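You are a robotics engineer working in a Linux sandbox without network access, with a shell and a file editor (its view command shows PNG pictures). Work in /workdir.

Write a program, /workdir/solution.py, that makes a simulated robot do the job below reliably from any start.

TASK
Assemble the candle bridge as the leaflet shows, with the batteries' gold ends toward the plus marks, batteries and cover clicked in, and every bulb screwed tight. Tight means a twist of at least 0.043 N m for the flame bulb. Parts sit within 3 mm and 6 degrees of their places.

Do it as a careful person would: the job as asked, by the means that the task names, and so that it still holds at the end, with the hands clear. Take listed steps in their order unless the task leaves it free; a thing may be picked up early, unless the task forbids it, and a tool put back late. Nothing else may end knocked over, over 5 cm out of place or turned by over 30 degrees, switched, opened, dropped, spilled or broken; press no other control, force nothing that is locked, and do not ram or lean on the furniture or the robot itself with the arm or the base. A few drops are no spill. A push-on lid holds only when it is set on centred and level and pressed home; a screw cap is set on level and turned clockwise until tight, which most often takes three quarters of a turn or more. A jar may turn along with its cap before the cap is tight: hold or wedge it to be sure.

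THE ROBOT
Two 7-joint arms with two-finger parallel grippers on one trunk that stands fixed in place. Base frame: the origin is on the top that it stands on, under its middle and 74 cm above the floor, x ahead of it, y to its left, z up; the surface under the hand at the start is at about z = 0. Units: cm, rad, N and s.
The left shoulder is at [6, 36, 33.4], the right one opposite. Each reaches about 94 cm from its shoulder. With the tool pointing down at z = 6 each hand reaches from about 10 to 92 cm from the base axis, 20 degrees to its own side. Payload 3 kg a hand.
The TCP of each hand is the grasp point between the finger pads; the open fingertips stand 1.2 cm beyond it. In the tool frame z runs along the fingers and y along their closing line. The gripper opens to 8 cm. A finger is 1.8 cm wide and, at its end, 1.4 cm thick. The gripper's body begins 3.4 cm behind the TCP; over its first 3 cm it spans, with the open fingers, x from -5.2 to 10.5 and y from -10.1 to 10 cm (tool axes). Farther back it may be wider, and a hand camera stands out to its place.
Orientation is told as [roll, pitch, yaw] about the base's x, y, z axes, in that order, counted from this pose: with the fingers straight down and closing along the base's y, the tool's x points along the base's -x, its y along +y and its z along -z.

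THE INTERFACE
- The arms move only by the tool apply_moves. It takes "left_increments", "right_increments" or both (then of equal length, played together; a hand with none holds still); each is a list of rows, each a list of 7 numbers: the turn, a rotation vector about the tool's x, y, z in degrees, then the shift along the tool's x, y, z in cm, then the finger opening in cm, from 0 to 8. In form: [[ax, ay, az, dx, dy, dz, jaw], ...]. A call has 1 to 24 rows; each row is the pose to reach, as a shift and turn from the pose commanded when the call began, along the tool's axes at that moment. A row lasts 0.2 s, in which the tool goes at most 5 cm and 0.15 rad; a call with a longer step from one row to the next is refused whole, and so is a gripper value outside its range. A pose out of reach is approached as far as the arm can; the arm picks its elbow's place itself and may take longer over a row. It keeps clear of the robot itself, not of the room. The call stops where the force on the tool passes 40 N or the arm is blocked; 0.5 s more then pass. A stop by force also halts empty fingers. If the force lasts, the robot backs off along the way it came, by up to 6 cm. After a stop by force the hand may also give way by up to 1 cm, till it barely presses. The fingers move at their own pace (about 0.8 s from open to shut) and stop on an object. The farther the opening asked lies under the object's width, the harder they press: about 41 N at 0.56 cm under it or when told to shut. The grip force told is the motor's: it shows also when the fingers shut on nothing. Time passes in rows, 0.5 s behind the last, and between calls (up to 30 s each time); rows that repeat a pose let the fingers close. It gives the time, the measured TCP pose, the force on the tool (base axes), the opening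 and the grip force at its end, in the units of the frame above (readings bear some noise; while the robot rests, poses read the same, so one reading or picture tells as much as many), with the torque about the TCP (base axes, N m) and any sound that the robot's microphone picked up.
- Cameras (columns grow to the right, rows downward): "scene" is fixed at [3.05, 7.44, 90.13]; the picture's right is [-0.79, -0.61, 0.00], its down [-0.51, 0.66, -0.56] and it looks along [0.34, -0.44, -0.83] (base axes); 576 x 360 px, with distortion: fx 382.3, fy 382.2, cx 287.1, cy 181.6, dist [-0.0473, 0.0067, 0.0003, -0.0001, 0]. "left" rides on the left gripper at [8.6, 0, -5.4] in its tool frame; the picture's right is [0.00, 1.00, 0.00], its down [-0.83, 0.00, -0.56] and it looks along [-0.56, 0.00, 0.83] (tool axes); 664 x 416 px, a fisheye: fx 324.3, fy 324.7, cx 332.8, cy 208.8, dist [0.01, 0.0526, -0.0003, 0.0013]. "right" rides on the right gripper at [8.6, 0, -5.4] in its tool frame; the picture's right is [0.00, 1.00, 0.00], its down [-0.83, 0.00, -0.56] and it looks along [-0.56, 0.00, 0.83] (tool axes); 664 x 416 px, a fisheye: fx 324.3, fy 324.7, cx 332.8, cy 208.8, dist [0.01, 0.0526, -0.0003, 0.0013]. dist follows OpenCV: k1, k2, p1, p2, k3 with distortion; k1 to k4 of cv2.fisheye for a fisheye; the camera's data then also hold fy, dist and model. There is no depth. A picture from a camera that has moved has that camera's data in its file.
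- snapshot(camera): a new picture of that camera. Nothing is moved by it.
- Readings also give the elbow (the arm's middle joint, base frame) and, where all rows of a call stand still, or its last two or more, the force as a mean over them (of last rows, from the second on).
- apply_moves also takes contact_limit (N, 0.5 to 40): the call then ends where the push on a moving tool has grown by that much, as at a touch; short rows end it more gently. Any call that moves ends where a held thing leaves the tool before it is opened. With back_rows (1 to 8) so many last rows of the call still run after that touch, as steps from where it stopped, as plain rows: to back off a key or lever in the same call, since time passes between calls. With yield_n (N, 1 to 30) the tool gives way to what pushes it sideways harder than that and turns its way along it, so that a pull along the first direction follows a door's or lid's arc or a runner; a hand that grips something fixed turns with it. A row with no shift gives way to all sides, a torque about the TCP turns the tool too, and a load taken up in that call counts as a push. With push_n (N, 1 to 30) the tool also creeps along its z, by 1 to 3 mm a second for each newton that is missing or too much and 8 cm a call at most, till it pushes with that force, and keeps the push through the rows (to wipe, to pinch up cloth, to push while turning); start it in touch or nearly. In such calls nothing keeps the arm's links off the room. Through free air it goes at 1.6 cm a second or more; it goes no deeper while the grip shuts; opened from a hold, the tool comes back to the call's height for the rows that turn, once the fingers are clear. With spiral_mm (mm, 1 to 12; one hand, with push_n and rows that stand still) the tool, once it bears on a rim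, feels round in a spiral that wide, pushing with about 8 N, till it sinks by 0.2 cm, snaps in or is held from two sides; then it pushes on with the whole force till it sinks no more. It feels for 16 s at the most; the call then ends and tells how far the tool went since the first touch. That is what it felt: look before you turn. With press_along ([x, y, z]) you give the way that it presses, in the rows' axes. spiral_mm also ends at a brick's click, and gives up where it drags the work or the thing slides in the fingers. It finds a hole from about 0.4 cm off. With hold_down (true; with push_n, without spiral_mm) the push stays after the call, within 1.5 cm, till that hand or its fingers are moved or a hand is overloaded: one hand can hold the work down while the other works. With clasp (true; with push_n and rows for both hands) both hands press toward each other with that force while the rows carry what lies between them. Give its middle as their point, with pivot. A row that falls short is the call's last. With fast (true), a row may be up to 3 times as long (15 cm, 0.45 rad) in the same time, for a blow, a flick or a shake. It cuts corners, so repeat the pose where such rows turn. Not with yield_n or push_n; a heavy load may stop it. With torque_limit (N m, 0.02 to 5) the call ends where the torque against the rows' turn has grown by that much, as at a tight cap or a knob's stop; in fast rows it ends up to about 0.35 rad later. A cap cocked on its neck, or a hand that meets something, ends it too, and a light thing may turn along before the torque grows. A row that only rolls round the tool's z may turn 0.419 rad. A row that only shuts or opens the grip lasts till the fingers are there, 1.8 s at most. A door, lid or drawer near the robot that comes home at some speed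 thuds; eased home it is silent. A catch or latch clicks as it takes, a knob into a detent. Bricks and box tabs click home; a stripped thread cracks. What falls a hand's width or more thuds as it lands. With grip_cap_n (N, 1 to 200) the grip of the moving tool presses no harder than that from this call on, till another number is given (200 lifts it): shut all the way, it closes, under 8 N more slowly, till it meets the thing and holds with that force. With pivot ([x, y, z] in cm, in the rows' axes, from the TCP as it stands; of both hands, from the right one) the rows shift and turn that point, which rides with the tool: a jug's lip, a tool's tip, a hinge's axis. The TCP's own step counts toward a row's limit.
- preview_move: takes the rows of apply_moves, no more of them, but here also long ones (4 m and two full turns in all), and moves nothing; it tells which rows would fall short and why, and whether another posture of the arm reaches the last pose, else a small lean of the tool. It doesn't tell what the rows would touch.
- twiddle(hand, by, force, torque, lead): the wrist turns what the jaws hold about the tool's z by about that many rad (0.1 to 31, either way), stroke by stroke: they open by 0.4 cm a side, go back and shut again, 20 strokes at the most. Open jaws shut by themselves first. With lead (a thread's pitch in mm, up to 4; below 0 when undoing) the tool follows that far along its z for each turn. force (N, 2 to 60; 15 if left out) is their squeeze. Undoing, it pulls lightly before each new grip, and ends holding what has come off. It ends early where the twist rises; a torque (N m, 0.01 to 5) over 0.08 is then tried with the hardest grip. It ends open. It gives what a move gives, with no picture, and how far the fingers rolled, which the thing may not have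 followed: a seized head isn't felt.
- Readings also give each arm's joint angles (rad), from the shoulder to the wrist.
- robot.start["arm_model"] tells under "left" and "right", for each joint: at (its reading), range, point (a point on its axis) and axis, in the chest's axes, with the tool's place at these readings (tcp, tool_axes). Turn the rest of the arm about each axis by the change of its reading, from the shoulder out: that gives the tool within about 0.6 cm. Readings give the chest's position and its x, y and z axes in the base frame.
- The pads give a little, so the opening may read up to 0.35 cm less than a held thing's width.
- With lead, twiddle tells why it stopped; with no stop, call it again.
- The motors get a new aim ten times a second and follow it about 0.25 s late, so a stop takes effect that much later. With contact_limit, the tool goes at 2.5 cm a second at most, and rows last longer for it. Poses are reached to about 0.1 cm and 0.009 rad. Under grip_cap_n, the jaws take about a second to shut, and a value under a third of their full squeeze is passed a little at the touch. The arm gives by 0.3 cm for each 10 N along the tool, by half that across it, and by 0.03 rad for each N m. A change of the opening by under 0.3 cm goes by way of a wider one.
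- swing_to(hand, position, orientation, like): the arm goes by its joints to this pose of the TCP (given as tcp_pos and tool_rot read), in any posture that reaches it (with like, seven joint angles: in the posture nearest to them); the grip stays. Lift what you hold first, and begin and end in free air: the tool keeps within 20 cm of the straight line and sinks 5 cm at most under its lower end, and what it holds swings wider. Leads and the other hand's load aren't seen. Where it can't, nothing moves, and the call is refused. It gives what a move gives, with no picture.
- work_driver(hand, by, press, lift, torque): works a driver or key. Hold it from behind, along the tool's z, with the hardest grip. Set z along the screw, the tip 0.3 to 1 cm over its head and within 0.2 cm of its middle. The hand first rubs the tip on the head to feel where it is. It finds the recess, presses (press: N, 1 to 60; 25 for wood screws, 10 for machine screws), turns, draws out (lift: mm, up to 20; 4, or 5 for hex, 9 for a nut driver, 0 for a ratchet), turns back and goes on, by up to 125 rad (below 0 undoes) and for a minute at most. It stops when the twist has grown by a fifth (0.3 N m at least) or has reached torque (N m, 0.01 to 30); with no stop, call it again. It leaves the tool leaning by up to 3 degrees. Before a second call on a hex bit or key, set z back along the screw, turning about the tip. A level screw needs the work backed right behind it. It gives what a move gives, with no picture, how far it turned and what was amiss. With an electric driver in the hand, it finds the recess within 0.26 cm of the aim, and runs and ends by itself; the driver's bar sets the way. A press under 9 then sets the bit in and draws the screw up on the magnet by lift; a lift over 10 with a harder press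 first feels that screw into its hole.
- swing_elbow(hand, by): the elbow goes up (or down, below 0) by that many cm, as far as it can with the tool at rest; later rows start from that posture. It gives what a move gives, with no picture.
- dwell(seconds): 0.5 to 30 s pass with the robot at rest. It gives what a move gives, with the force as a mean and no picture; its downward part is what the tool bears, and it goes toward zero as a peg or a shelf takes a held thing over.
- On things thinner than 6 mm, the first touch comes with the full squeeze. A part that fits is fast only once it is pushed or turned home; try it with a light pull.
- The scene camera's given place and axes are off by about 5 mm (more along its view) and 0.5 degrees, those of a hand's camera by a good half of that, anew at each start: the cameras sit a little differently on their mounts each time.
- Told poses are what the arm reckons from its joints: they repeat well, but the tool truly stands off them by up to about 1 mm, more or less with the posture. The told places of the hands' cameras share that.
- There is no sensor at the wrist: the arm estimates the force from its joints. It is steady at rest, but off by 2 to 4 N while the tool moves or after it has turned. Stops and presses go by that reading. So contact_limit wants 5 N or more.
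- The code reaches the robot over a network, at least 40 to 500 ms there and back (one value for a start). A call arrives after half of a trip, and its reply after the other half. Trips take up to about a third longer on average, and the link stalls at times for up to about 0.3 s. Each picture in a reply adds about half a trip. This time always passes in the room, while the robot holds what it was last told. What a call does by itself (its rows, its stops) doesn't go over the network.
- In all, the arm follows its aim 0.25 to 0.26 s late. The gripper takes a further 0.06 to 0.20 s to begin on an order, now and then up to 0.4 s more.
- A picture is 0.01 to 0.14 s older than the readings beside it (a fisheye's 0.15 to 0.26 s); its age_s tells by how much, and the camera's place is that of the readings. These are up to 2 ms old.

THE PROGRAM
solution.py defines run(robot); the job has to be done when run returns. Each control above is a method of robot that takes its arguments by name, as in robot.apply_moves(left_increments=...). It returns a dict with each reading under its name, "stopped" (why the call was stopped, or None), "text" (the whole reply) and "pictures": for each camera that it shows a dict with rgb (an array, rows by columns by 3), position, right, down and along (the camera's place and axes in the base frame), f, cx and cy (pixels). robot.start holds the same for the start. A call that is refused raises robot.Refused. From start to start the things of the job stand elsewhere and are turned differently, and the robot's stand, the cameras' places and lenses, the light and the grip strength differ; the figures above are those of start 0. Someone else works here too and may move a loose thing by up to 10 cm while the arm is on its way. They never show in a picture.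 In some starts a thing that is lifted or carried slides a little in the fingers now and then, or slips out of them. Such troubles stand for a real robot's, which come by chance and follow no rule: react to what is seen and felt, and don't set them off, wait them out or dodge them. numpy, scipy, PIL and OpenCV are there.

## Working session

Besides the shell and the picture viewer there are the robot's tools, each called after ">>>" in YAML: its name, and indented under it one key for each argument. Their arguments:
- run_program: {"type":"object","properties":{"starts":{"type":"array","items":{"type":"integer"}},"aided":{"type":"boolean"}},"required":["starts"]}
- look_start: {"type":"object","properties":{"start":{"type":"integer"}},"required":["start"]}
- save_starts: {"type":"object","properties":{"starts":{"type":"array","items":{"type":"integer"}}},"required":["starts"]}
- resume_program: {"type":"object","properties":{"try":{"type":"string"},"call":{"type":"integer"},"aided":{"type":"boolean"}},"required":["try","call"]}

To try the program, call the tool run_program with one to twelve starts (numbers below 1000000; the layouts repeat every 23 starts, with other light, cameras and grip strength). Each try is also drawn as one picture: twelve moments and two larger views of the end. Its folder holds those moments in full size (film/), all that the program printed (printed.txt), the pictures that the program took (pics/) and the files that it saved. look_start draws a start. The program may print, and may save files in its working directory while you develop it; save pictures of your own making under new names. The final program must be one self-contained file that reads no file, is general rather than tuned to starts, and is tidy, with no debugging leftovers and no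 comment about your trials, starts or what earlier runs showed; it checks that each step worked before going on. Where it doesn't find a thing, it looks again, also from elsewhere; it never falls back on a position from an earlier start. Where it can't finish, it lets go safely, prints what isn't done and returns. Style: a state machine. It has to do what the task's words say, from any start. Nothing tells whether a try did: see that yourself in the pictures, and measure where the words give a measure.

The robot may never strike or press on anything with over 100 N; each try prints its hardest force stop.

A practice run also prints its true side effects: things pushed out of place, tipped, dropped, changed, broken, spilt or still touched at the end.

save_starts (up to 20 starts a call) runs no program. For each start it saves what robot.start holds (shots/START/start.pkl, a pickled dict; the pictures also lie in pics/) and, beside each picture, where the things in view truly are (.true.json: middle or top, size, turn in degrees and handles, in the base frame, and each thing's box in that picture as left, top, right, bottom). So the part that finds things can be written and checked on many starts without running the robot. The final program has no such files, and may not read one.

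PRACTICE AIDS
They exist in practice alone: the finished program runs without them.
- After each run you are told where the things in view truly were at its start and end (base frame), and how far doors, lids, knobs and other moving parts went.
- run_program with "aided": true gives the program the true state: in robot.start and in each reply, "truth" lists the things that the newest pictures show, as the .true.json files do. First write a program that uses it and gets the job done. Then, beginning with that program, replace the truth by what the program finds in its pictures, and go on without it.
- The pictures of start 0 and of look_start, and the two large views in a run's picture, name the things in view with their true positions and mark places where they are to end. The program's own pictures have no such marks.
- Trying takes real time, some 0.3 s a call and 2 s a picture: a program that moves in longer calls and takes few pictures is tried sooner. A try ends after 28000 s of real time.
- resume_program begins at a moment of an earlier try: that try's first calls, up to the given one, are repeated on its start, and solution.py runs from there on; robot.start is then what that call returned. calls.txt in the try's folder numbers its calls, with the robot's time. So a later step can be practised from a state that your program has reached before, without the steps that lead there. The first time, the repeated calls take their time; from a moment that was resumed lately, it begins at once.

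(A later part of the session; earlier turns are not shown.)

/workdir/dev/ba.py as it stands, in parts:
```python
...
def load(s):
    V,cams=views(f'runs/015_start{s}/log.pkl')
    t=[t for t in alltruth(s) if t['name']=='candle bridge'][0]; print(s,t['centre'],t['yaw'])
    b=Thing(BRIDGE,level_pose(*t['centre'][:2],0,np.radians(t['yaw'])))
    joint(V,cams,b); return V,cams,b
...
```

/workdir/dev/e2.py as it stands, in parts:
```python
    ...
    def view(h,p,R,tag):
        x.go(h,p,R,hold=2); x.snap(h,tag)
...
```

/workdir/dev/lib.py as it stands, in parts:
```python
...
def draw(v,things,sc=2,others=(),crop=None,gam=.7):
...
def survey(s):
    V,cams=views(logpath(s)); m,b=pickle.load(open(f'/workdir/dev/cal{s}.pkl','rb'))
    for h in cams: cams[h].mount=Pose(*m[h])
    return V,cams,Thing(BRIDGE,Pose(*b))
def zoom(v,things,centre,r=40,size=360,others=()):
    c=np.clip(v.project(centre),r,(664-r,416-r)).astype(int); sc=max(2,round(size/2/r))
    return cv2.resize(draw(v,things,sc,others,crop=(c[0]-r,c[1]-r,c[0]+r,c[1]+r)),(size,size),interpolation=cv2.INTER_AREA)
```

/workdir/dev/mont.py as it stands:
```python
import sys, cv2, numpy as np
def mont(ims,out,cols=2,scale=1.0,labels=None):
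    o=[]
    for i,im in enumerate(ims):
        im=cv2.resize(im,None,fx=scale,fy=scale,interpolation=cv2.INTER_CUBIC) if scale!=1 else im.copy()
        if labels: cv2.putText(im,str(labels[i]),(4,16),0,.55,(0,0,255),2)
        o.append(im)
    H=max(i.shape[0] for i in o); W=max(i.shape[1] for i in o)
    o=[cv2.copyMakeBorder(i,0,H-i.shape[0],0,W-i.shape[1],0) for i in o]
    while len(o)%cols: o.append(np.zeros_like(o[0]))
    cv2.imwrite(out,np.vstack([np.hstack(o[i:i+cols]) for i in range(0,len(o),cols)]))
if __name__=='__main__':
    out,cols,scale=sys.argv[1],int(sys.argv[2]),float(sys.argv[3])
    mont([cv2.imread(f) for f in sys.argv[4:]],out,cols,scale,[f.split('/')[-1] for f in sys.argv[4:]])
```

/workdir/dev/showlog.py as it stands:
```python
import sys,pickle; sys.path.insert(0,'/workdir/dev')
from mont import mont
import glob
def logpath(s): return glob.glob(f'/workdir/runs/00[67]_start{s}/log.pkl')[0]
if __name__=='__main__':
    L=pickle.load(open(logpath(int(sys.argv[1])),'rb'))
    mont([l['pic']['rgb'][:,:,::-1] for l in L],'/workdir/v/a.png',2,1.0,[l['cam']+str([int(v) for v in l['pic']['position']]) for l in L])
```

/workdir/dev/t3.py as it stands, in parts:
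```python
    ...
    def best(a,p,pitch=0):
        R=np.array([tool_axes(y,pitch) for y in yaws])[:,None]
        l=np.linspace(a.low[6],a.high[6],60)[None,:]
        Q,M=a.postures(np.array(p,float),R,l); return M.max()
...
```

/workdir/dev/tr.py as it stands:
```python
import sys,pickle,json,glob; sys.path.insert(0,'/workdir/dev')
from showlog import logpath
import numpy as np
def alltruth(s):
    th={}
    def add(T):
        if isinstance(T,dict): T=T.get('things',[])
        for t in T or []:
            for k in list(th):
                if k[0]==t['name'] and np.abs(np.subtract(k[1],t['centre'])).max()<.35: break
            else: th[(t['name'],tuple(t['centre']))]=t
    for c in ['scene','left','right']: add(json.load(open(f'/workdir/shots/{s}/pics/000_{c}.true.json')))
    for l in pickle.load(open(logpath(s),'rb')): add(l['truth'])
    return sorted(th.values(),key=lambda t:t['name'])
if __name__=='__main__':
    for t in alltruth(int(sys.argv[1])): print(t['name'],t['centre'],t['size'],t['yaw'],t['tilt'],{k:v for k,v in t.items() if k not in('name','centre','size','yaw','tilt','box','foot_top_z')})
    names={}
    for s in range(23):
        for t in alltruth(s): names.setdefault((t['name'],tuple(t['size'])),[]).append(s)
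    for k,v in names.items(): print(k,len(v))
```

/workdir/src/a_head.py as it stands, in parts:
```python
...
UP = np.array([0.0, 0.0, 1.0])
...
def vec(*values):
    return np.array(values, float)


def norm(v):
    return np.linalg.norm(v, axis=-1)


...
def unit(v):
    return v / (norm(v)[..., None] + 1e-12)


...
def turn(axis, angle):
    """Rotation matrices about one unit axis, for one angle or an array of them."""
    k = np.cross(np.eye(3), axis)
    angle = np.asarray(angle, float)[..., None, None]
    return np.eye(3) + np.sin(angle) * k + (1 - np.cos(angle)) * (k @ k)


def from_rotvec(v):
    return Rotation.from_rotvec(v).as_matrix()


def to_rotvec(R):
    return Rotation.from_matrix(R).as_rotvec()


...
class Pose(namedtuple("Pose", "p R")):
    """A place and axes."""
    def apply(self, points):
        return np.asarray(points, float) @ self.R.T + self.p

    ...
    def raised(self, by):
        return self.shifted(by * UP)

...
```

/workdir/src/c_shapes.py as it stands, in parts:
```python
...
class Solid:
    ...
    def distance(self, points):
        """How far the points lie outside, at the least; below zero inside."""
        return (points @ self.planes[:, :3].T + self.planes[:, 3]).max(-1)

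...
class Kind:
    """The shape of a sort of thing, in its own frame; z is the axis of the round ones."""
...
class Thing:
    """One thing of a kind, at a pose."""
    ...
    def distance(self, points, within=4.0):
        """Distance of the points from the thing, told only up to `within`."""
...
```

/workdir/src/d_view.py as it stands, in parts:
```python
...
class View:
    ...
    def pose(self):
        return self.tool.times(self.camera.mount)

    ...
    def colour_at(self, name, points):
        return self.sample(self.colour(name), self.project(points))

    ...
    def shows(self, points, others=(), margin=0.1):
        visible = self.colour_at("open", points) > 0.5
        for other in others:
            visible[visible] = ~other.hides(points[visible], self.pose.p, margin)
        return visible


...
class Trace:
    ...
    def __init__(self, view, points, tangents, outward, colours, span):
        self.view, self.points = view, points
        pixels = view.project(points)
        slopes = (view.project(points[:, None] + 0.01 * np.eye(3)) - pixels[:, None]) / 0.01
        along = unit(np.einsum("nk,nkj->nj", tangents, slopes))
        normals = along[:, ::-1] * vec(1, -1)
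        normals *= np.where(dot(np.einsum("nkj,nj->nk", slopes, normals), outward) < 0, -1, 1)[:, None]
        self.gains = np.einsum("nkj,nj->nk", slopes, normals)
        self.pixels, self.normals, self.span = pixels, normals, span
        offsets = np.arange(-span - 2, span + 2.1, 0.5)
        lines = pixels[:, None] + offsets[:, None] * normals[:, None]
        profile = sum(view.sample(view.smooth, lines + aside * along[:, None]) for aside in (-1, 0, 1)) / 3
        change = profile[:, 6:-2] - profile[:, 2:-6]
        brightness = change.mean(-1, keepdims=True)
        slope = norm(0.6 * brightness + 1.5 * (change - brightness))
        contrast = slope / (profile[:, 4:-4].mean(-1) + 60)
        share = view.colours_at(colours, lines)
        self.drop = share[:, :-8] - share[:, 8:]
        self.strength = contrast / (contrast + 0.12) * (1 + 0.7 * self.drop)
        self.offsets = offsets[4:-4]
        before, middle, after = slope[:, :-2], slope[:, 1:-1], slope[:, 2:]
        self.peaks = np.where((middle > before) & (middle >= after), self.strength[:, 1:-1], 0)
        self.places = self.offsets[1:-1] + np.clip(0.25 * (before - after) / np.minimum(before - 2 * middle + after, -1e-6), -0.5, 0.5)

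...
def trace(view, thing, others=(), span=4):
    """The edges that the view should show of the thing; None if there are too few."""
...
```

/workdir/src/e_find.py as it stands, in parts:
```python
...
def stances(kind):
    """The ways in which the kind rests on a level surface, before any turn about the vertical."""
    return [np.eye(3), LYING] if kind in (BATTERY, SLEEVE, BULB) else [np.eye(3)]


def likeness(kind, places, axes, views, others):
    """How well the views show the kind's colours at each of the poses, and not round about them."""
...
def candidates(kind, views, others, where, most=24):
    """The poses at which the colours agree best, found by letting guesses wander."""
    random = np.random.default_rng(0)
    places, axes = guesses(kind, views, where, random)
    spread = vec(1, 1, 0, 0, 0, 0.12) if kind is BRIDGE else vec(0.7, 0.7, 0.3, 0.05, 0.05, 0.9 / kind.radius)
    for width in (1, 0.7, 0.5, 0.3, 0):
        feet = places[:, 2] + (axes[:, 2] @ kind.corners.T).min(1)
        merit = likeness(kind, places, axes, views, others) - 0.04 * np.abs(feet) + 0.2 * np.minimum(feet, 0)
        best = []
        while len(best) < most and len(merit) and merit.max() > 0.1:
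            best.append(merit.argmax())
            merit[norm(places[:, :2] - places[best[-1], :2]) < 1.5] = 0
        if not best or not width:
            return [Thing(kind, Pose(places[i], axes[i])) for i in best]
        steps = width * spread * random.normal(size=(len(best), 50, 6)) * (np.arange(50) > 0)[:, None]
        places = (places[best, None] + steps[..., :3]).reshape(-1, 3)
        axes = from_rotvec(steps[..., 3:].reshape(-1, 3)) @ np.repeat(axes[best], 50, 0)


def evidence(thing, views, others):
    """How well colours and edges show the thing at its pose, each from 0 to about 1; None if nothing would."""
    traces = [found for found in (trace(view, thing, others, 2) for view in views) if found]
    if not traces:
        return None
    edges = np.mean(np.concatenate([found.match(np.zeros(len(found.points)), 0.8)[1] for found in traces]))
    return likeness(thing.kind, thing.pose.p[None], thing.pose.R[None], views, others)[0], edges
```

View /workdir/v/a.png

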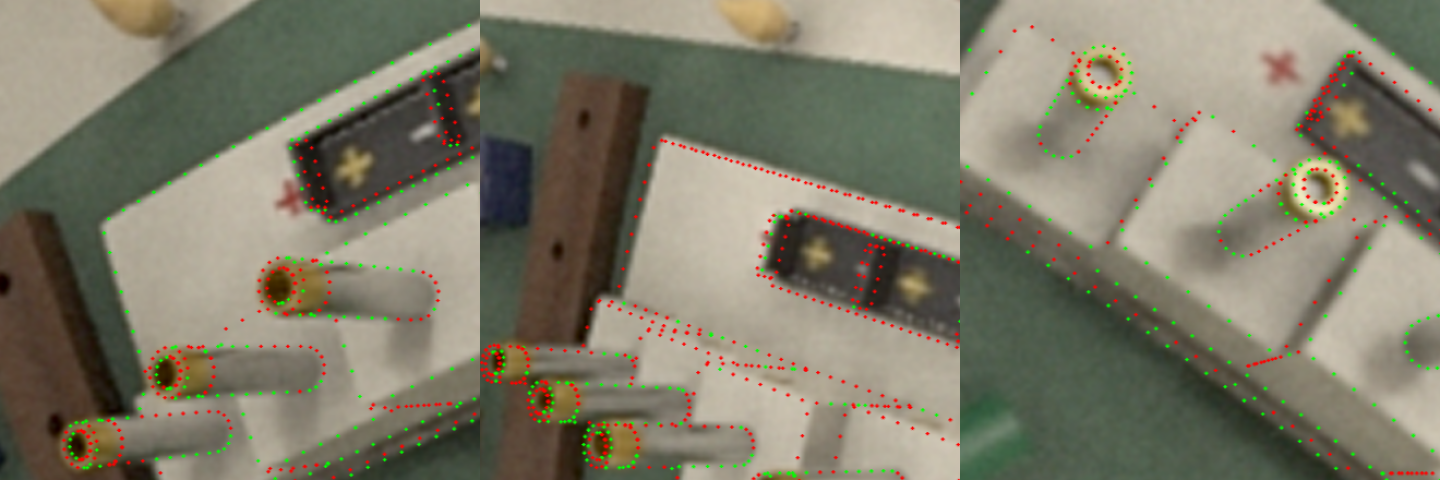

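```bash
cd /workdir && cat >> src/e_find.py <<'EOF'


def at_rest(thing, slack):
    """The nearest pose in which the thing rests squarely, if it is within so many rad of one."""
    for stance in stances(thing.kind):
        up = stance[2] if stance[2, 2] or not thing.kind.is_round else unit(thing.pose.R[2] * vec(1, 1, 0))
        up = thing.pose.R @ up
        if thing.kind in (BATTERY, RING, SLEEVE) and up[2] < 0:
            up = -up
        if up[2] > np.cos(slack):
            return Pose(thing.pose.p, from_rotvec(np.cross(up, UP) / np.sinc(np.arccos(min(up[2], 1)) / np.pi)) @ thing.pose.R)


def refine(thing, views, others, span=8):
    """Fits a loose part freely, then lets it rest squarely, and on the table, where it nearly does."""
    turning = 1.0 / thing.kind.radius
    if not fit(thing, views, (0.4, 0.4, 0.3, 0.08, 0.08, 0.4 * turning), others, span):
        return False
    square = at_rest(thing, 0.15)
    if square:
        thing.pose = square
        on_table = thing.foot < 0.4
        thing.pose = square.raised(-thing.foot * on_table)
        fit(thing, views, (0.3, 0.3, 0.2 * (not on_table), 0, 0, 0.2 * turning), others, rough=False)
    return True
EOF
cat > dev/t15.py <<'EOF'
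exec(open('/workdir/dev/lib.py').read())
NAME={'battery':BATTERY,'battery cover':COVER,'drip ring':RING,'candle sleeve':SLEEVE,'flame bulb':BULB}
for s in map(int,sys.argv[1:]):
    V,cams,b=survey(s); T=alltruth(s); where=lambda p:(p[:,0]>-8)&(p[:,0]<72); t=time.time(); R=[]
    for kind in (COVER,SLEEVE,BATTERY,RING,BULB):
        for c in candidates(kind,V,[b],where):
            l0=likeness(kind,c.pose.p[None],c.pose.R[None],V,[b])[0]
            if l0<.2 or not refine(c,V,[b]): continue
            e=evidence(c,V,[b])
            if not e: continue
            d=min([norm(c.pose.p-t['centre']) for t in T if NAME.get(t['name']) is kind]+[99])
            R.append((kind.name,tuple(c.pose),l0,*e,d,c.foot))
    pickle.dump(R,open(f'/tmp/det{s}.pkl','wb')); print(s,'%.0fs'%(time.time()-t),len(R),end='; ')
EOF
export OMP_NUM_THREADS=1 OPENBLAS_NUM_THREADS=1; python3 dev/t15.py $(seq 0 11) > /tmp/a & python3 dev/t15.py $(seq 12 22) > /tmp/b; wait; cat /tmp/a /tmp/b
cat > dev/t16.py <<'EOF'
exec(open('/workdir/dev/lib.py').read())
N={'cover':1,'battery':2,'sleeve':5,'drip ring':5,'bulb':5}
for s in range(23):
    R=pickle.load(open(f'/tmp/det{s}.pkl','rb')); out=''
    for k,n in N.items():
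        L=[]
        for r in sorted([r for r in R if r[0]==k],key=lambda r:-r[3]*r[4]):
            if all(norm(r[1][0]-q[1][0])>1.5 for q in L): L.append(r)
        f=lambda r:'%2d/%2d%s'%(100*r[3],100*r[4],'' if n<3 or r[5]<.35 else '?' if r[5]<1.2 else '!')
        out+=' | '+k[-4:]+' '+' '.join(f(r) for r in L[max(0,n-2):n])+' >'+' '.join(f(r) for r in L[n:n+1])+(' BAD%d'%sum(r[5]>.35 for r in L[:n]) if n>2 and any(r[5]>.35 for r in L[:n]) else '')
    print('%2d'%s,out)
EOF
python3 dev/t16.py
```

```text
0 20s 106; 1 18s 103; 2 18s 105; 3 20s 107; 4 18s 106; 5 19s 112; 6 14s 105; 7 17s 107; 8 16s 108; 9 19s 108; 10 21s 104; 11 17s 112; 12 19s 103; 13 19s 103; 14 17s 105; 15 18s 101; 16 19s 112; 17 18s 107; 18 15s 103; 19 17s 105; 20 18s 106; 21 18s 104; 22 21s 107;  0  | over 29/85 >27/58 | tery 56/72 41/91 >35/51 | eeve 48/99 48/62! >48/54! BAD1 | ring 74/82 68/73 >25/35! | bulb 70/81 68/75 >36/59!
 1  | over 35/83 >34/65 | tery 50/90 41/67 >31/48 | eeve 59/106 56/83 >39/64! | ring 66/88 68/83 >29/33! | bulb 70/80 69/79 >40/62!
 2  | over 36/89 >32/62 | tery 56/77 48/89 >34/55 | eeve 54/93? 61/69! >57/62! BAD2 | ring 66/80 63/70 >34/41! | bulb 68/80 59/64 >39/64!
 3  | over 40/89 >42/68 | tery 49/98 47/89 >35/54 | eeve 65/88 53/60! >43/56! BAD1 | ring 66/91 54/82 >34/38! | bulb 68/80 73/72 >51/58!
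 4  | over 46/95 >45/67 | tery 45/94 41/72 >24/51 | eeve 51/97 48/87 >57/63! | ring 60/75 47/68 >38/46! | bulb 71/76 68/75 >38/65!
 5  | over 47/89 >42/71 | tery 54/95 56/77 >34/60 | eeve 67/102 57/105 >48/63! | ring 65/88 51/56 >44/45! | bulb 70/80 53/55 >40/63!
 6  | over 40/86 >34/60 | tery 48/93 57/73 >33/51 | eeve 56/99 50/101 >42/63! | ring 65/83 57/85 >36/40! | bulb 64/80 69/71 >46/69!
 7  | over 46/92 >43/68 | tery 52/98 57/79 >26/54 | eeve 57/104 55/89 >41/68! | ring 76/83 60/73 >38/38! | bulb 63/91 70/79 >43/67!
 8  | over 39/84 >37/63 | tery 58/74 46/84 >34/51 | eeve 43/92 43/66 >42/61! | ring 63/80 56/64 >36/34! | bulb 71/70 66/68 >36/66!
 9  | over 40/92 >32/63 | tery 46/83 48/78 >27/49 | eeve 65/97 62/99 >57/70! | ring 60/82 63/76 >41/36! | bulb 76/72 61/78 >44/79!
10  | over 37/83 >35/61 | tery 44/81 37/57 >32/47 | eeve 51/103 56/90 >44/58! | ring 66/79 57/80 >51/40! | bulb 67/81 66/79 >39/60!
11  | over 50/91 >45/70 | tery 46/92 47/74 >29/58 | eeve 58/99 57/85 >43/67! | ring 63/87 52/45! >31/52 BAD1 | bulb 66/74 51/81? >40/55! BAD1
12  | over 38/80 >34/56 | tery 50/99 54/82 >31/49 | eeve 62/101 58/104 >43/70! | ring 70/82 52/70 >29/45! | bulb 70/82 68/81 >46/72!
13  | over 37/84 >33/54 | tery 60/80 54/70 >33/58 | eeve 61/104 54/100 >40/66! | ring 53/52 40/68 >32/40! | bulb 71/78 65/60 >52/51!
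14  | over 41/94 >36/63 | tery 59/77 49/91 >33/55 | eeve 59/92 52/103 >48/70! | ring 60/82 56/84 >40/35! | bulb 68/80 64/80 >39/62!
15  | over 33/90 >31/65 | tery 50/98 53/74 >33/51 | eeve 61/96 57/68! >41/64! BAD1 | ring 52/79 53/61 >40/42! | bulb 73/71 59/76 >48/63!
16  | over 49/103 >45/74 | tery 55/76 44/87 >31/52 | eeve 50/101 49/103 >46/68! | ring 63/84 24/52 >27/35! | bulb 67/78 71/73 >38/64!
17  | over 40/86 >39/67 | tery 57/77 46/86 >28/51 | eeve 57/88 51/90 >49/63! | ring 46/78 52/35! >32/33! BAD1 | bulb 69/73 68/69 >53/59!
18  | over 36/88 >31/60 | tery 54/101 54/73 >35/50 | eeve 59/100 60/94 >42/63! | ring 63/73 35/68 >33/42! | bulb 71/78 73/76 >46/61!
19  | over 30/84 >29/56 | tery 51/96 49/97 >34/50 | eeve 48/104 55/87 >58/60! | ring 68/83 59/85 >36/40! | bulb 74/83 76/76 >37/60! BAD1
20  | over 46/84 >39/60 | tery 49/87 57/74 >30/50 | eeve 52/96 38/91 >41/62! | ring 62/85 50/82 >29/37! | bulb 64/73 64/72 >46/64!
21  | over 32/82 >27/59 | tery 47/91 38/64 >28/45 | eeve 61/88 53/100 >57/56! | ring 73/77 58/74 >34/42! | bulb 62/82 67/74 >36/76!
22  | over 44/87 >40/63 | tery 51/93 53/72 >31/51 | eeve 52/94 45/100 >49/60! | ring 63/89 67/79 >24/41! | bulb 62/80 61/80 >42/61!
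```

```bash
cd /workdir && cat > dev/t17.py <<'EOF'
exec(open('/workdir/dev/lib.py').read())
N={'cover':1,'battery':2,'sleeve':5,'drip ring':5,'bulb':5}; K={k.name:k for k in (COVER,BATTERY,SLEEVE,RING,BULB)}; ims=[];lab=[]
def bestview(V,p,b): return max(V,key=lambda v:v.shows(p[None],[b])[0]/norm(v.pose.p-p))
for s,k,idx in [(0,'sleeve',(4,5)),(2,'sleeve',(3,4,5)),(3,'sleeve',(4,5)),(11,'drip ring',(4,5)),(11,'bulb',(4,5)),(15,'sleeve',(4,)),(16,'drip ring',(4,)),(17,'drip ring',(4,)),(19,'bulb',(0,1,2)),(5,'bulb',(4,)),(9,'bulb',(5,)),(21,'bulb',(5,)),(10,'battery',(1,2)),(13,'drip ring',(3,)),(8,'sleeve',(4,))]:
    R=pickle.load(open(f'/tmp/det{s}.pkl','rb')); V,c,b=survey(s); L=[]
    for r in sorted([r for r in R if r[0]==k],key=lambda r:-r[3]*r[4]):
        if all(norm(r[1][0]-q[1][0])>1.5 for q in L): L.append(r)
    for i in idx:
        t=Thing(K[k],Pose(*L[i][1])); ims.append(zoom(bestview(V,t.pose.p,b),[t],t.pose.p,40,240)); lab.append(f'{s} {k[-4:]}{i} d{L[i][5]:.1f} f{L[i][6]:.1f}')
mont(ims,'v/a.png',6,1,lab)
EOF
python3 dev/t17.py
```

```text
(no output)
```

View /workdir/v/a.png

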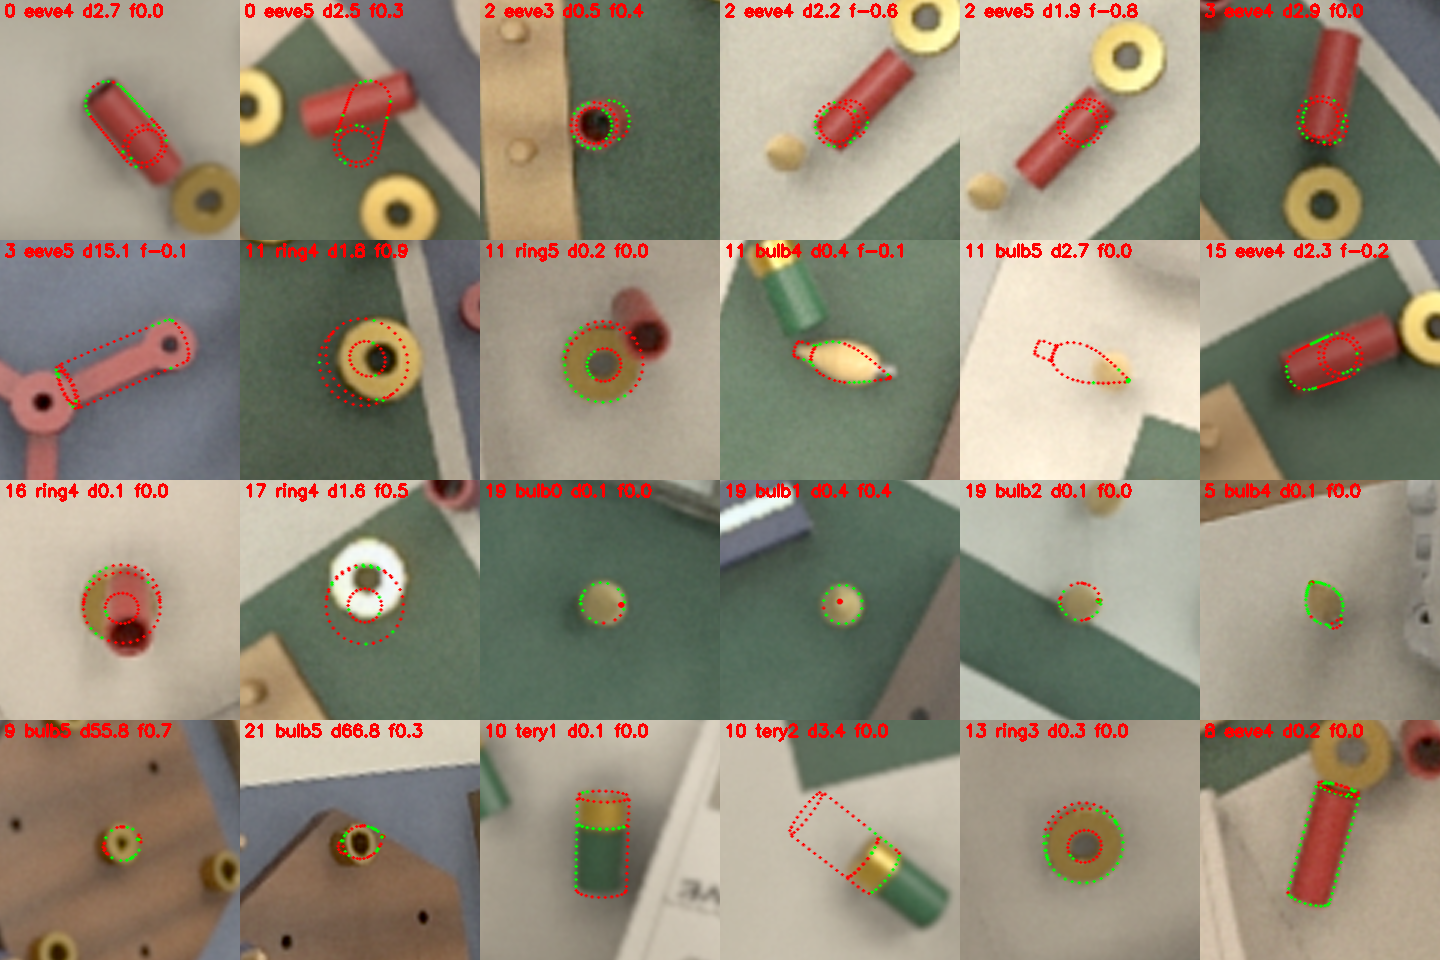

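```bash
cd /workdir && python3 - <<'EOF'
s=open('src/e_find.py').read()
s=s.replace('''            merit[norm(places[:, :2] - places[best[-1], :2]) < 1.5] = 0
''','''            alike = axes[:, :, 2] @ axes[best[-1], :, 2]
            merit[(norm(places[:, :2] - places[best[-1], :2]) < 1.8) & ((np.abs(alike) if kind is SLEEVE else alike) > 0.5)] = 0
''').replace("most=24","most=30")
a=s.index('def evidence'); b=s.index('def at_rest')
s=s[:a]+'''def evidence(thing, views, others):
    """How well edges and colours show the thing at its pose, from 0 to about 1; None if nothing would."""
    traces = [found for found in (trace(view, thing, others, 1) for view in views) if found]
    if not traces:
        return None
    strength = np.concatenate([found.strength.max(1) for found in traces]).mean()
    drop = np.concatenate([found.drop[found.coloured].max(1) for found in traces])
    return likeness(thing.kind, thing.pose.p[None], thing.pose.R[None], views, others)[0], strength, drop.sum() / (len(drop) + 10)


'''+s[b:]
open('src/e_find.py','w').write(s)
s=open('src/d_view.py').read()
s=s.replace("        self.drop = share","        self.coloured = colours != \"\"\n        self.drop = share")
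open('src/d_view.py','w').write(s)
s=open('dev/t15.py').read()
s=s.replace("l0,*e,d,c.foot)","l0,*e[:2],d,c.foot,e[2])").replace("l0<.2","l0<.25")
open('dev/t15.py','w').write(s)
EOF
cat > dev/t16.py <<'EOF'
exec(open('/workdir/dev/lib.py').read())
N={'cover':1,'battery':2,'sleeve':5,'drip ring':5,'bulb':5};K={k.name:k for k in (COVER,BATTERY,SLEEVE,RING,BULB)}
def ranked(R,k):
        L=[]
        for r in sorted([r for r in R if r[0]==k],key=lambda r:-r[3]**.5*r[4]*r[7]):
            t=Thing(K[k],Pose(*r[1]))
            if all(Thing(K[k],Pose(*q[1])).distance(t.pose.apply(t.kind.skin[:,0])).min()>-.4 and norm(q[1][0]-r[1][0])>1.5 for q in L): L.append(r)
        return L
if __name__=='__main__':
  for s in range(23):
    R=pickle.load(open(f'/tmp/det{s}.pkl','rb')); out=''
    for k,n in N.items():
        L=ranked(R,k)
        f=lambda r:'%2d/%2d/%2d%s'%(100*r[3],100*r[4],100*r[7],'' if n<3 or r[5]<.45 else '?' if r[5]<1.2 else '!')
        out+=' | '+k[-4:]+' '+' '.join(f(r) for r in L[n-1:n])+' >'+' '.join(f(r) for r in L[n:n+1])+(' BAD%d'%sum(r[5]>.45 for r in L[:n]) if n>2 and any(r[5]>.45 for r in L[:n]) else '')
    print('%2d'%s,out)
EOF
export OMP_NUM_THREADS=1 OPENBLAS_NUM_THREADS=1; python3 dev/t15.py $(seq 0 11) > /tmp/a & python3 dev/t15.py $(seq 12 22) > /tmp/b; wait; head -c 60 /tmp/a; echo; python3 dev/t16.py
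```

```text
0 18s 109; 1 21s 110; 2 20s 110; 3 19s 111; 4 19s 115; 5 21s
 0  | over 29/92/74 > | tery 41/97/64 >35/67/35 | eeve 52/105/87 >45/83/62! | ring 68/80/87? >25/56/32! BAD1 | bulb 69/78/85 >39/74/63!
 1  | over 35/88/62 > | tery 41/73/47 >26/62/32 | eeve 55/92/65 >44/83/70! | ring 66/91/86 >25/47/33! | bulb 72/82/88 >39/86/59!
 2  | over 34/92/68 > | tery 48/101/73 >34/70/33 | eeve 56/99/72? >48/90/66! BAD1 | ring 64/73/69 >34/59/34! | bulb 60/69/59 >37/71/42!
 3  | over 44/93/74 > | tery 47/95/79 >34/66/33 | eeve 63/96/74 >39/85/56! | ring 54/91/80 >41/57/33! | bulb 71/76/85 >50/80/70!
 4  | over 46/98/77 > | tery 40/78/61 >25/61/34 | eeve 47/97/72 >42/86/60! | ring 46/86/70 >27/45/30! | bulb 69/81/86 >36/67/54!
 5  | over 47/95/77 > | tery 54/100/81 >33/61/34 | eeve 56/111/93 >49/85/66! | ring 51/62/57 >41/65/45! | bulb 40/74/63! >37/78/59! BAD1
 6  | over 39/89/67 > | tery 48/101/75 >32/68/34 | eeve 46/110/88 >41/88/62! | ring 57/89/80 >38/62/33! | bulb 69/76/88 >35/75/61!
 7  | over 46/95/73 > | tery 57/90/88 >28/61/33 | eeve 59/96/71 >43/84/63! | ring 60/78/67 >47/70/44! | bulb 70/81/89 >36/77/71!
 8  | over 39/89/70 > | tery 46/89/57 >34/63/32 | eeve 47/89/63! >43/73/58! BAD1 | ring 48/79/57 >25/60/37! | bulb 67/72/81 >38/76/62!
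 9  | over 40/95/70 > | tery 44/93/72 >27/65/39 | eeve 63/106/88 >56/82/59! | ring 61/94/74 >40/61/42! | bulb 64/87/82 >45/84/70!
10  | over 37/87/67 > | tery 37/68/52 >32/56/33 | eeve 56/97/80 >46/87/63! | ring 67/86/81 >30/56/31! | bulb 66/81/89 >38/80/56!
11  | over 49/97/73 > | tery 46/97/65 >26/66/27 | eeve 55/91/73 >51/82/62! | ring 32/61/39 >28/50/30! | bulb 52/97/72? >39/71/60! BAD1
12  | over 38/87/64 > | tery 54/91/86 >25/61/34 | eeve 57/110/90 >43/92/67! | ring 53/81/61 >30/66/41! | bulb 70/85/86 >40/77/68!
13  | over 37/91/73 > | tery 54/90/87 >33/71/39 | eeve 54/106/88 >39/83/59! | ring 53/57/51 >31/60/37! | bulb 66/64/70 >46/72/62!
14  | over 41/98/76 > | tery 49/98/70 >32/70/41 | eeve 53/107/91 >44/86/61! | ring 56/89/79 >53/82/68! | bulb 66/83/87 >37/79/59!
15  | over 33/93/68 > | tery 53/85/86 >33/57/35 | eeve 56/106/94 >45/81/58! | ring 54/71/68 >40/67/34! | bulb 61/79/80 >51/79/66!
16  | over 49/105/82 > | tery 45/97/67 >30/59/33 | eeve 48/108/87 >46/92/66! | ring 23/63/35 >24/50/26! | bulb 71/76/83 >39/76/66!
17  | over 40/91/73 > | tery 46/93/61 >24/54/26 | eeve 56/97/75 >46/91/65! | ring 40/61/30! >23/49/26! BAD1 | bulb 69/74/79 >53/79/74!
18  | over 36/92/70 > | tery 54/90/83 >34/58/36 | eeve 58/101/81 >44/82/62! | ring 37/85/66 >49/70/45! | bulb 71/79/79 >48/78/64!
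19  | over 30/91/65 > | tery 48/99/73 >32/60/32 | eeve 57/97/84 >42/87/59! | ring 61/91/83 >39/60/34! | bulb 73/81/90 >36/73/52!
20  | over 46/87/67 > | tery 49/96/70 >30/58/35 | eeve 42/98/62 >43/85/59! | ring 52/95/72 >43/74/49! | bulb 64/75/84 >44/84/64!
21  | over 31/89/70 > | tery 38/69/48 >27/52/36 | eeve 51/104/88 >44/79/53! | ring 58/97/72 >33/54/35! | bulb 67/76/88 >39/66/48!
22  | over 44/91/70 > | tery 54/84/80 >33/56/34 | eeve 44/107/85 >48/82/61! | ring 67/99/84 >30/49/29! | bulb 72/74/86 >41/76/65!
```

```bash
cd /workdir && python3 - <<'EOF'
exec(open('/workdir/dev/lib.py').read())
ims=[]
for s,I in ((20,(1,3)),(12,(3,4))):
    V,c,b=survey(s); print([(v.hand,v.tool.p.round().tolist()) for v in V])
    ims+=[V[i].rgb[:,:,::-1] for i in I]
mont(ims,'v/a.png',2,1.1)
EOF
```

```text
[('left', [55.0, 44.0, 40.0]), ('left', [55.0, 18.0, 40.0]), ('left', [33.0, 17.0, 42.0]), ('left', [33.0, 42.0, 42.0]), ('right', [55.0, -10.0, 40.0]), ('right', [55.0, -37.0, 40.0]), ('right', [33.0, -34.0, 42.0]), ('right', [33.0, -10.0, 42.0])]
[('left', [55.0, 9.0, 40.0]), ('left', [33.0, 7.0, 42.0]), ('right', [55.0, -17.0, 40.0]), ('right', [55.0, -45.0, 40.0]), ('right', [55.0, -71.0, 40.0]), ('right', [33.0, -69.0, 42.0]), ('right', [33.0, -44.0, 42.0]), ('right', [33.0, -18.0, 42.0])]
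```

View /workdir/v/a.png

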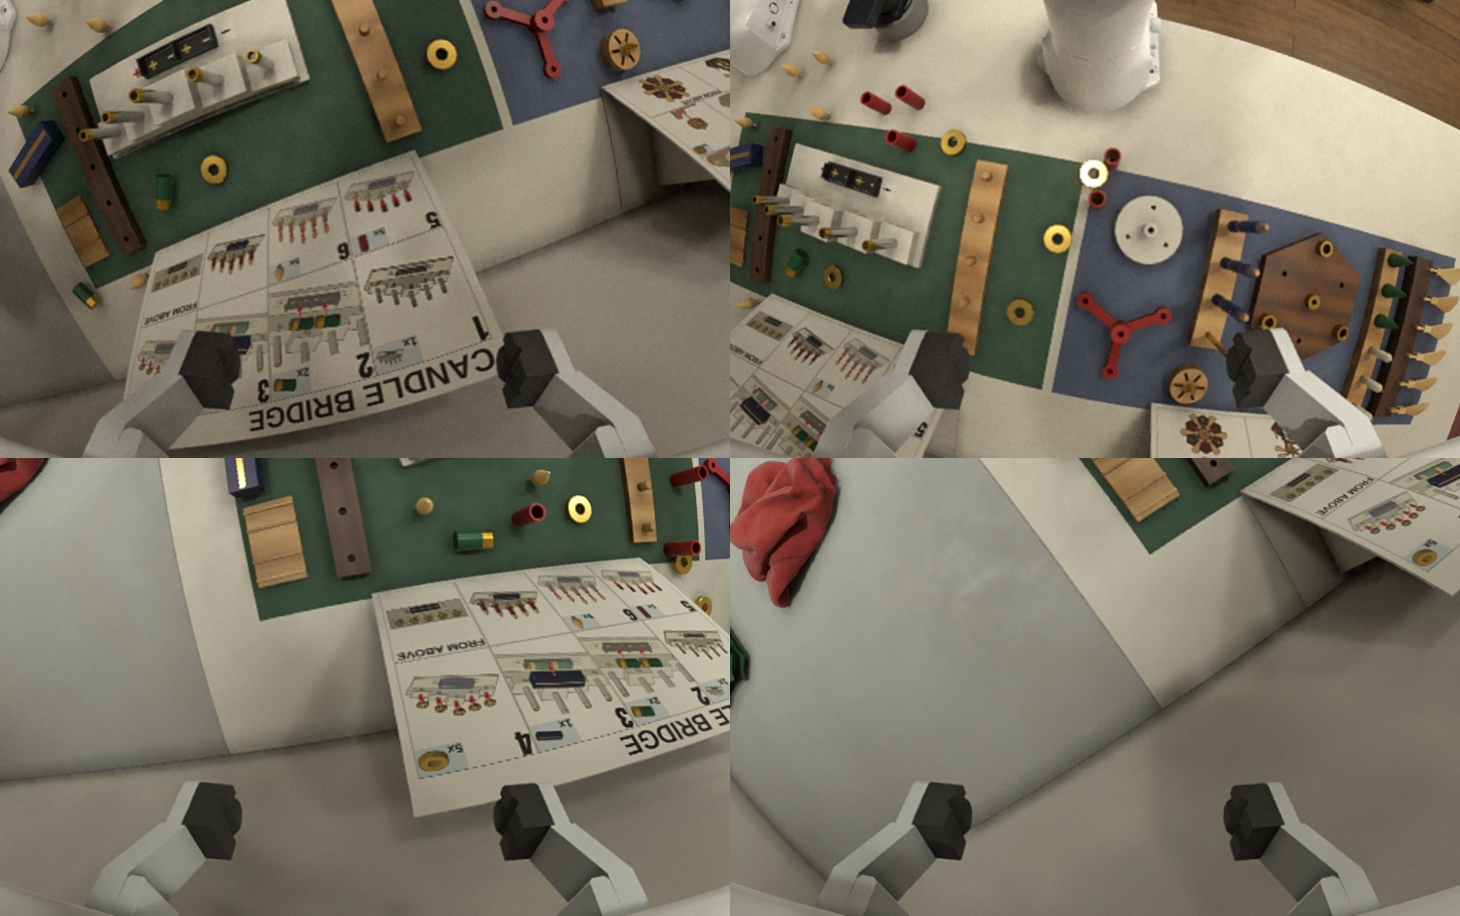

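```bash
cd /workdir && cat > src/f_table.py <<'EOF'


# ---------------------------------------------------------------- the table

CELL = 0.4
FLOOR = np.stack(np.meshgrid(np.arange(-12, 80, CELL), np.arange(-110, 110, CELL), [0.0], indexing="ij"), -1)[:, :, 0]
LEAFLET = Kind("leaflet", [box((0, 0.1), (-21, 21), (0, 29.7), "white", 1.0)])


def from_above(views, colour, others=()):
    """The mean share of a colour at each cell of the table's top."""
    points = FLOOR[::2, ::2].reshape(-1, 3)
    seen = np.array([view.shows(points, others) for view in views])
    shares = np.array([view.colour_at(colour, points) for view in views])
    return ((seen * shares).sum(0) / (seen.sum(0) + 0.1)).reshape(FLOOR[::2, ::2].shape[:2])


def find_mat(views):
    """The near right and far left corners of the green mat."""
    labels, _ = ndimage.label(ndimage.binary_opening(from_above(views, "mat") > 0.5, iterations=2))
    sizes = np.bincount(labels.ravel())[1:]
    points = FLOOR[::2, ::2][np.isin(labels, 1 + np.flatnonzero(sizes > 0.1 * sizes.max()))]
    return np.percentile(points[:, :2], (0.5, 99.5), axis=0)
EOF
cat > dev/t18.py <<'EOF'
exec(open('/workdir/dev/lib.py').read())
ims=[]
for s in range(23):
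    V,c,b=survey(s); m=find_mat(V); T=alltruth(s); P=np.array([t['centre'][:2] for t in T])
    l=Thing(LEAFLET,Pose(vec(m[1,0],m[:,1].mean(),0),turn(vec(0,1,0),.48)))
    fit(l,V,(1,1.5,.2,0,.04,.02),[b],span=24); fit(l,V,(.3,.3,.2,0,.02,.01),[b],span=6)
    print(s,m.ravel().round(1),(m[1]-m[0]).round(1),'parts',(P.min(0)-m[0]).round(),(P.max(0)-m[1]).round(),'leaf',(l.pose.p-(m[1,0],m[:,1].mean(),0)).round(1),to_rotvec(l.pose.R).round(2),np.round(evidence(l,V,[b]),2))
    if s in (0,6,12,20): v=max(V,key=lambda v:v.shows(l.pose.apply(LEAFLET.edges[:,0])).sum()); ims.append(draw(v,[l],1))
mont(ims,'v/a.png',2)
EOF
export OMP_NUM_THREADS=1 OPENBLAS_NUM_THREADS=1; python3 dev/t18.py
```

```text
0 [ 21.6 -83.6  55.2 -14. ] [33.6 69.6] parts [-4. -5.] [13.  2.] leaf [-0.8  0.2  0.6] [ 0.    0.45 -0.01] [0.32 0.58 0.43]
1 [ 21.6 -44.4  53.6  26.8] [32.  71.2] parts [-14.  -5.] [-1. -2.] leaf [0.6 0.3 0.9] [-0.    0.54  0.  ] [0.38 1.   0.64]
2 [   4.  -110.    53.6   37.2] [ 49.6 147.2] parts [ 9. 73.] [9. 4.] leaf [ 2.  -1.7  0.2] [ 0.    0.47 -0.  ] [0.08 0.28 0.14]
3 [ 21.6 -42.   53.6  26.8] [32.  68.8] parts [-15.  -5.] [5. 4.] leaf [ 0.6 -2.2  0.6] [-0.    0.58  0.01] [0.3 0.7 0.5]
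4 [   4.  -110.    55.2   37.2] [ 51.2 147.2] parts [ 5. 74.] [2. 5.] leaf [0.5 0.4 0.2] [ 0.    0.45 -0.  ] [0.14 0.28 0.16]
5 [ 22.4 -69.2  55.2  -2.8] [32.8 66.4] parts [-19.  -6.] [11.  2.] leaf [-0.2 -2.9  0.4] [ 0.    0.41 -0.02] [0.37 0.76 0.53]
6 [ 16.8 -44.4  49.6  26.8] [32.8 71.2] parts [-11.  -4.] [ 2. -3.] leaf [ 0.7 -1.1  0.4] [ 0.    0.52 -0.01] [0.33 0.79 0.47]
7 [   4.8 -110.    53.6   37.2] [ 48.8 147.2] parts [ 3. 77.] [10.  2.] leaf [ 2.1 -0.4  0.1] [-0.    0.47  0.  ] [0.15 0.31 0.17]
8 [ 21.6 -54.   54.4  17.2] [32.8 71.2] parts [-5. -3.] [6. 1.] leaf [0.4 0.6 0.3] [ 0.    0.52 -0.  ] [0.34 0.83 0.52]
9 [ 21.6 -44.4  55.2  26.8] [33.6 71.2] parts [-7. -3.] [1. 3.] leaf [-1.1  0.2  0.9] [-0.    0.54  0.  ] [0.37 0.95 0.6 ]
10 [ 21.6 -42.   54.4  26.8] [32.8 68.8] parts [-10.   1.] [8. 1.] leaf [-0.4 -0.9  0.9] [-0.    0.55  0.  ] [0.39 1.01 0.68]
11 [   7.2 -110.    55.2   37.2] [ 48.  147.2] parts [ 2. 74.] [8. 3.] leaf [ 0.6  1.6 -0.3] [-0.   0.5  0. ] [0.16 0.31 0.16]
12 [ 16.  -57.2  49.6  11.6] [33.6 68.8] parts [-18.  -8.] [9. 1.] leaf [ 0.2 -0.1  0.8] [-0.    0.54  0.01] [0.3  0.89 0.54]
13 [ 22.  -44.   55.2  26.8] [33.2 70.8] parts [-14.  -4.] [10.  3.] leaf [-0.3  1.4  0.9] [-0.    0.55  0.02] [0.36 0.92 0.57]
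14 [ 21.6 -43.6  54.4  26.8] [32.8 70.4] parts [-6. -3.] [-2.  2.] leaf [0.6 0.6 0.9] [-0.    0.55  0.  ] [0.33 0.92 0.55]
15 [   4.8 -110.    55.2   37.2] [ 50.4 147.2] parts [10. 70.] [11.  2.] leaf [0.6 0.1 0.1] [-0.    0.48  0.  ] [0.17 0.31 0.19]
16 [ 21.6 -63.6  54.4   6.8] [32.8 70.4] parts [-15.   2.] [12. -6.] leaf [ 0.3 -2.9  1. ] [-0.01  0.54  0.03] [0.35 0.91 0.56]
17 [ 21.6 -54.   54.4  17.2] [32.8 71.2] parts [-2. -5.] [10.  2.] leaf [0.  0.1 0.9] [ 0.    0.54 -0.02] [0.35 0.93 0.57]
18 [ 20.8 -83.6  55.2 -13.2] [34.4 70.4] parts [-13.  -5.] [ 9. -1.] leaf [-0.6 -1.3  0.9] [-0.01  0.54  0.04] [0.34 0.91 0.57]
19 [   4.  -110.    54.5   37.2] [ 50.5 147.2] parts [ 4. 83.] [ 4. -0.] leaf [ 1.2  1.6 -0. ] [ 0.    0.49 -0.  ] [0.17 0.29 0.14]
20 [   4.  -110.    54.7   37.2] [ 50.7 147.2] parts [ 6. 80.] [2. 4.] leaf [ 1.  -2.2  0.2] [-0.    0.51  0.  ] [0.14 0.42 0.25]
21 [   4.3 -110.    55.2   37.2] [ 50.9 147.2] parts [ 6. 80.] [4. 3.] leaf [ 0.7 -1.2  0.3] [-0.    0.56  0.  ] [0.12 0.32 0.16]
22 [ 21.6 -63.6  55.2   6.8] [33.6 70.4] parts [-10.  -2.] [5. 3.] leaf [-0.3 -1.7  0.9] [-0.    0.54  0.01] [0.34 0.85 0.54]
```

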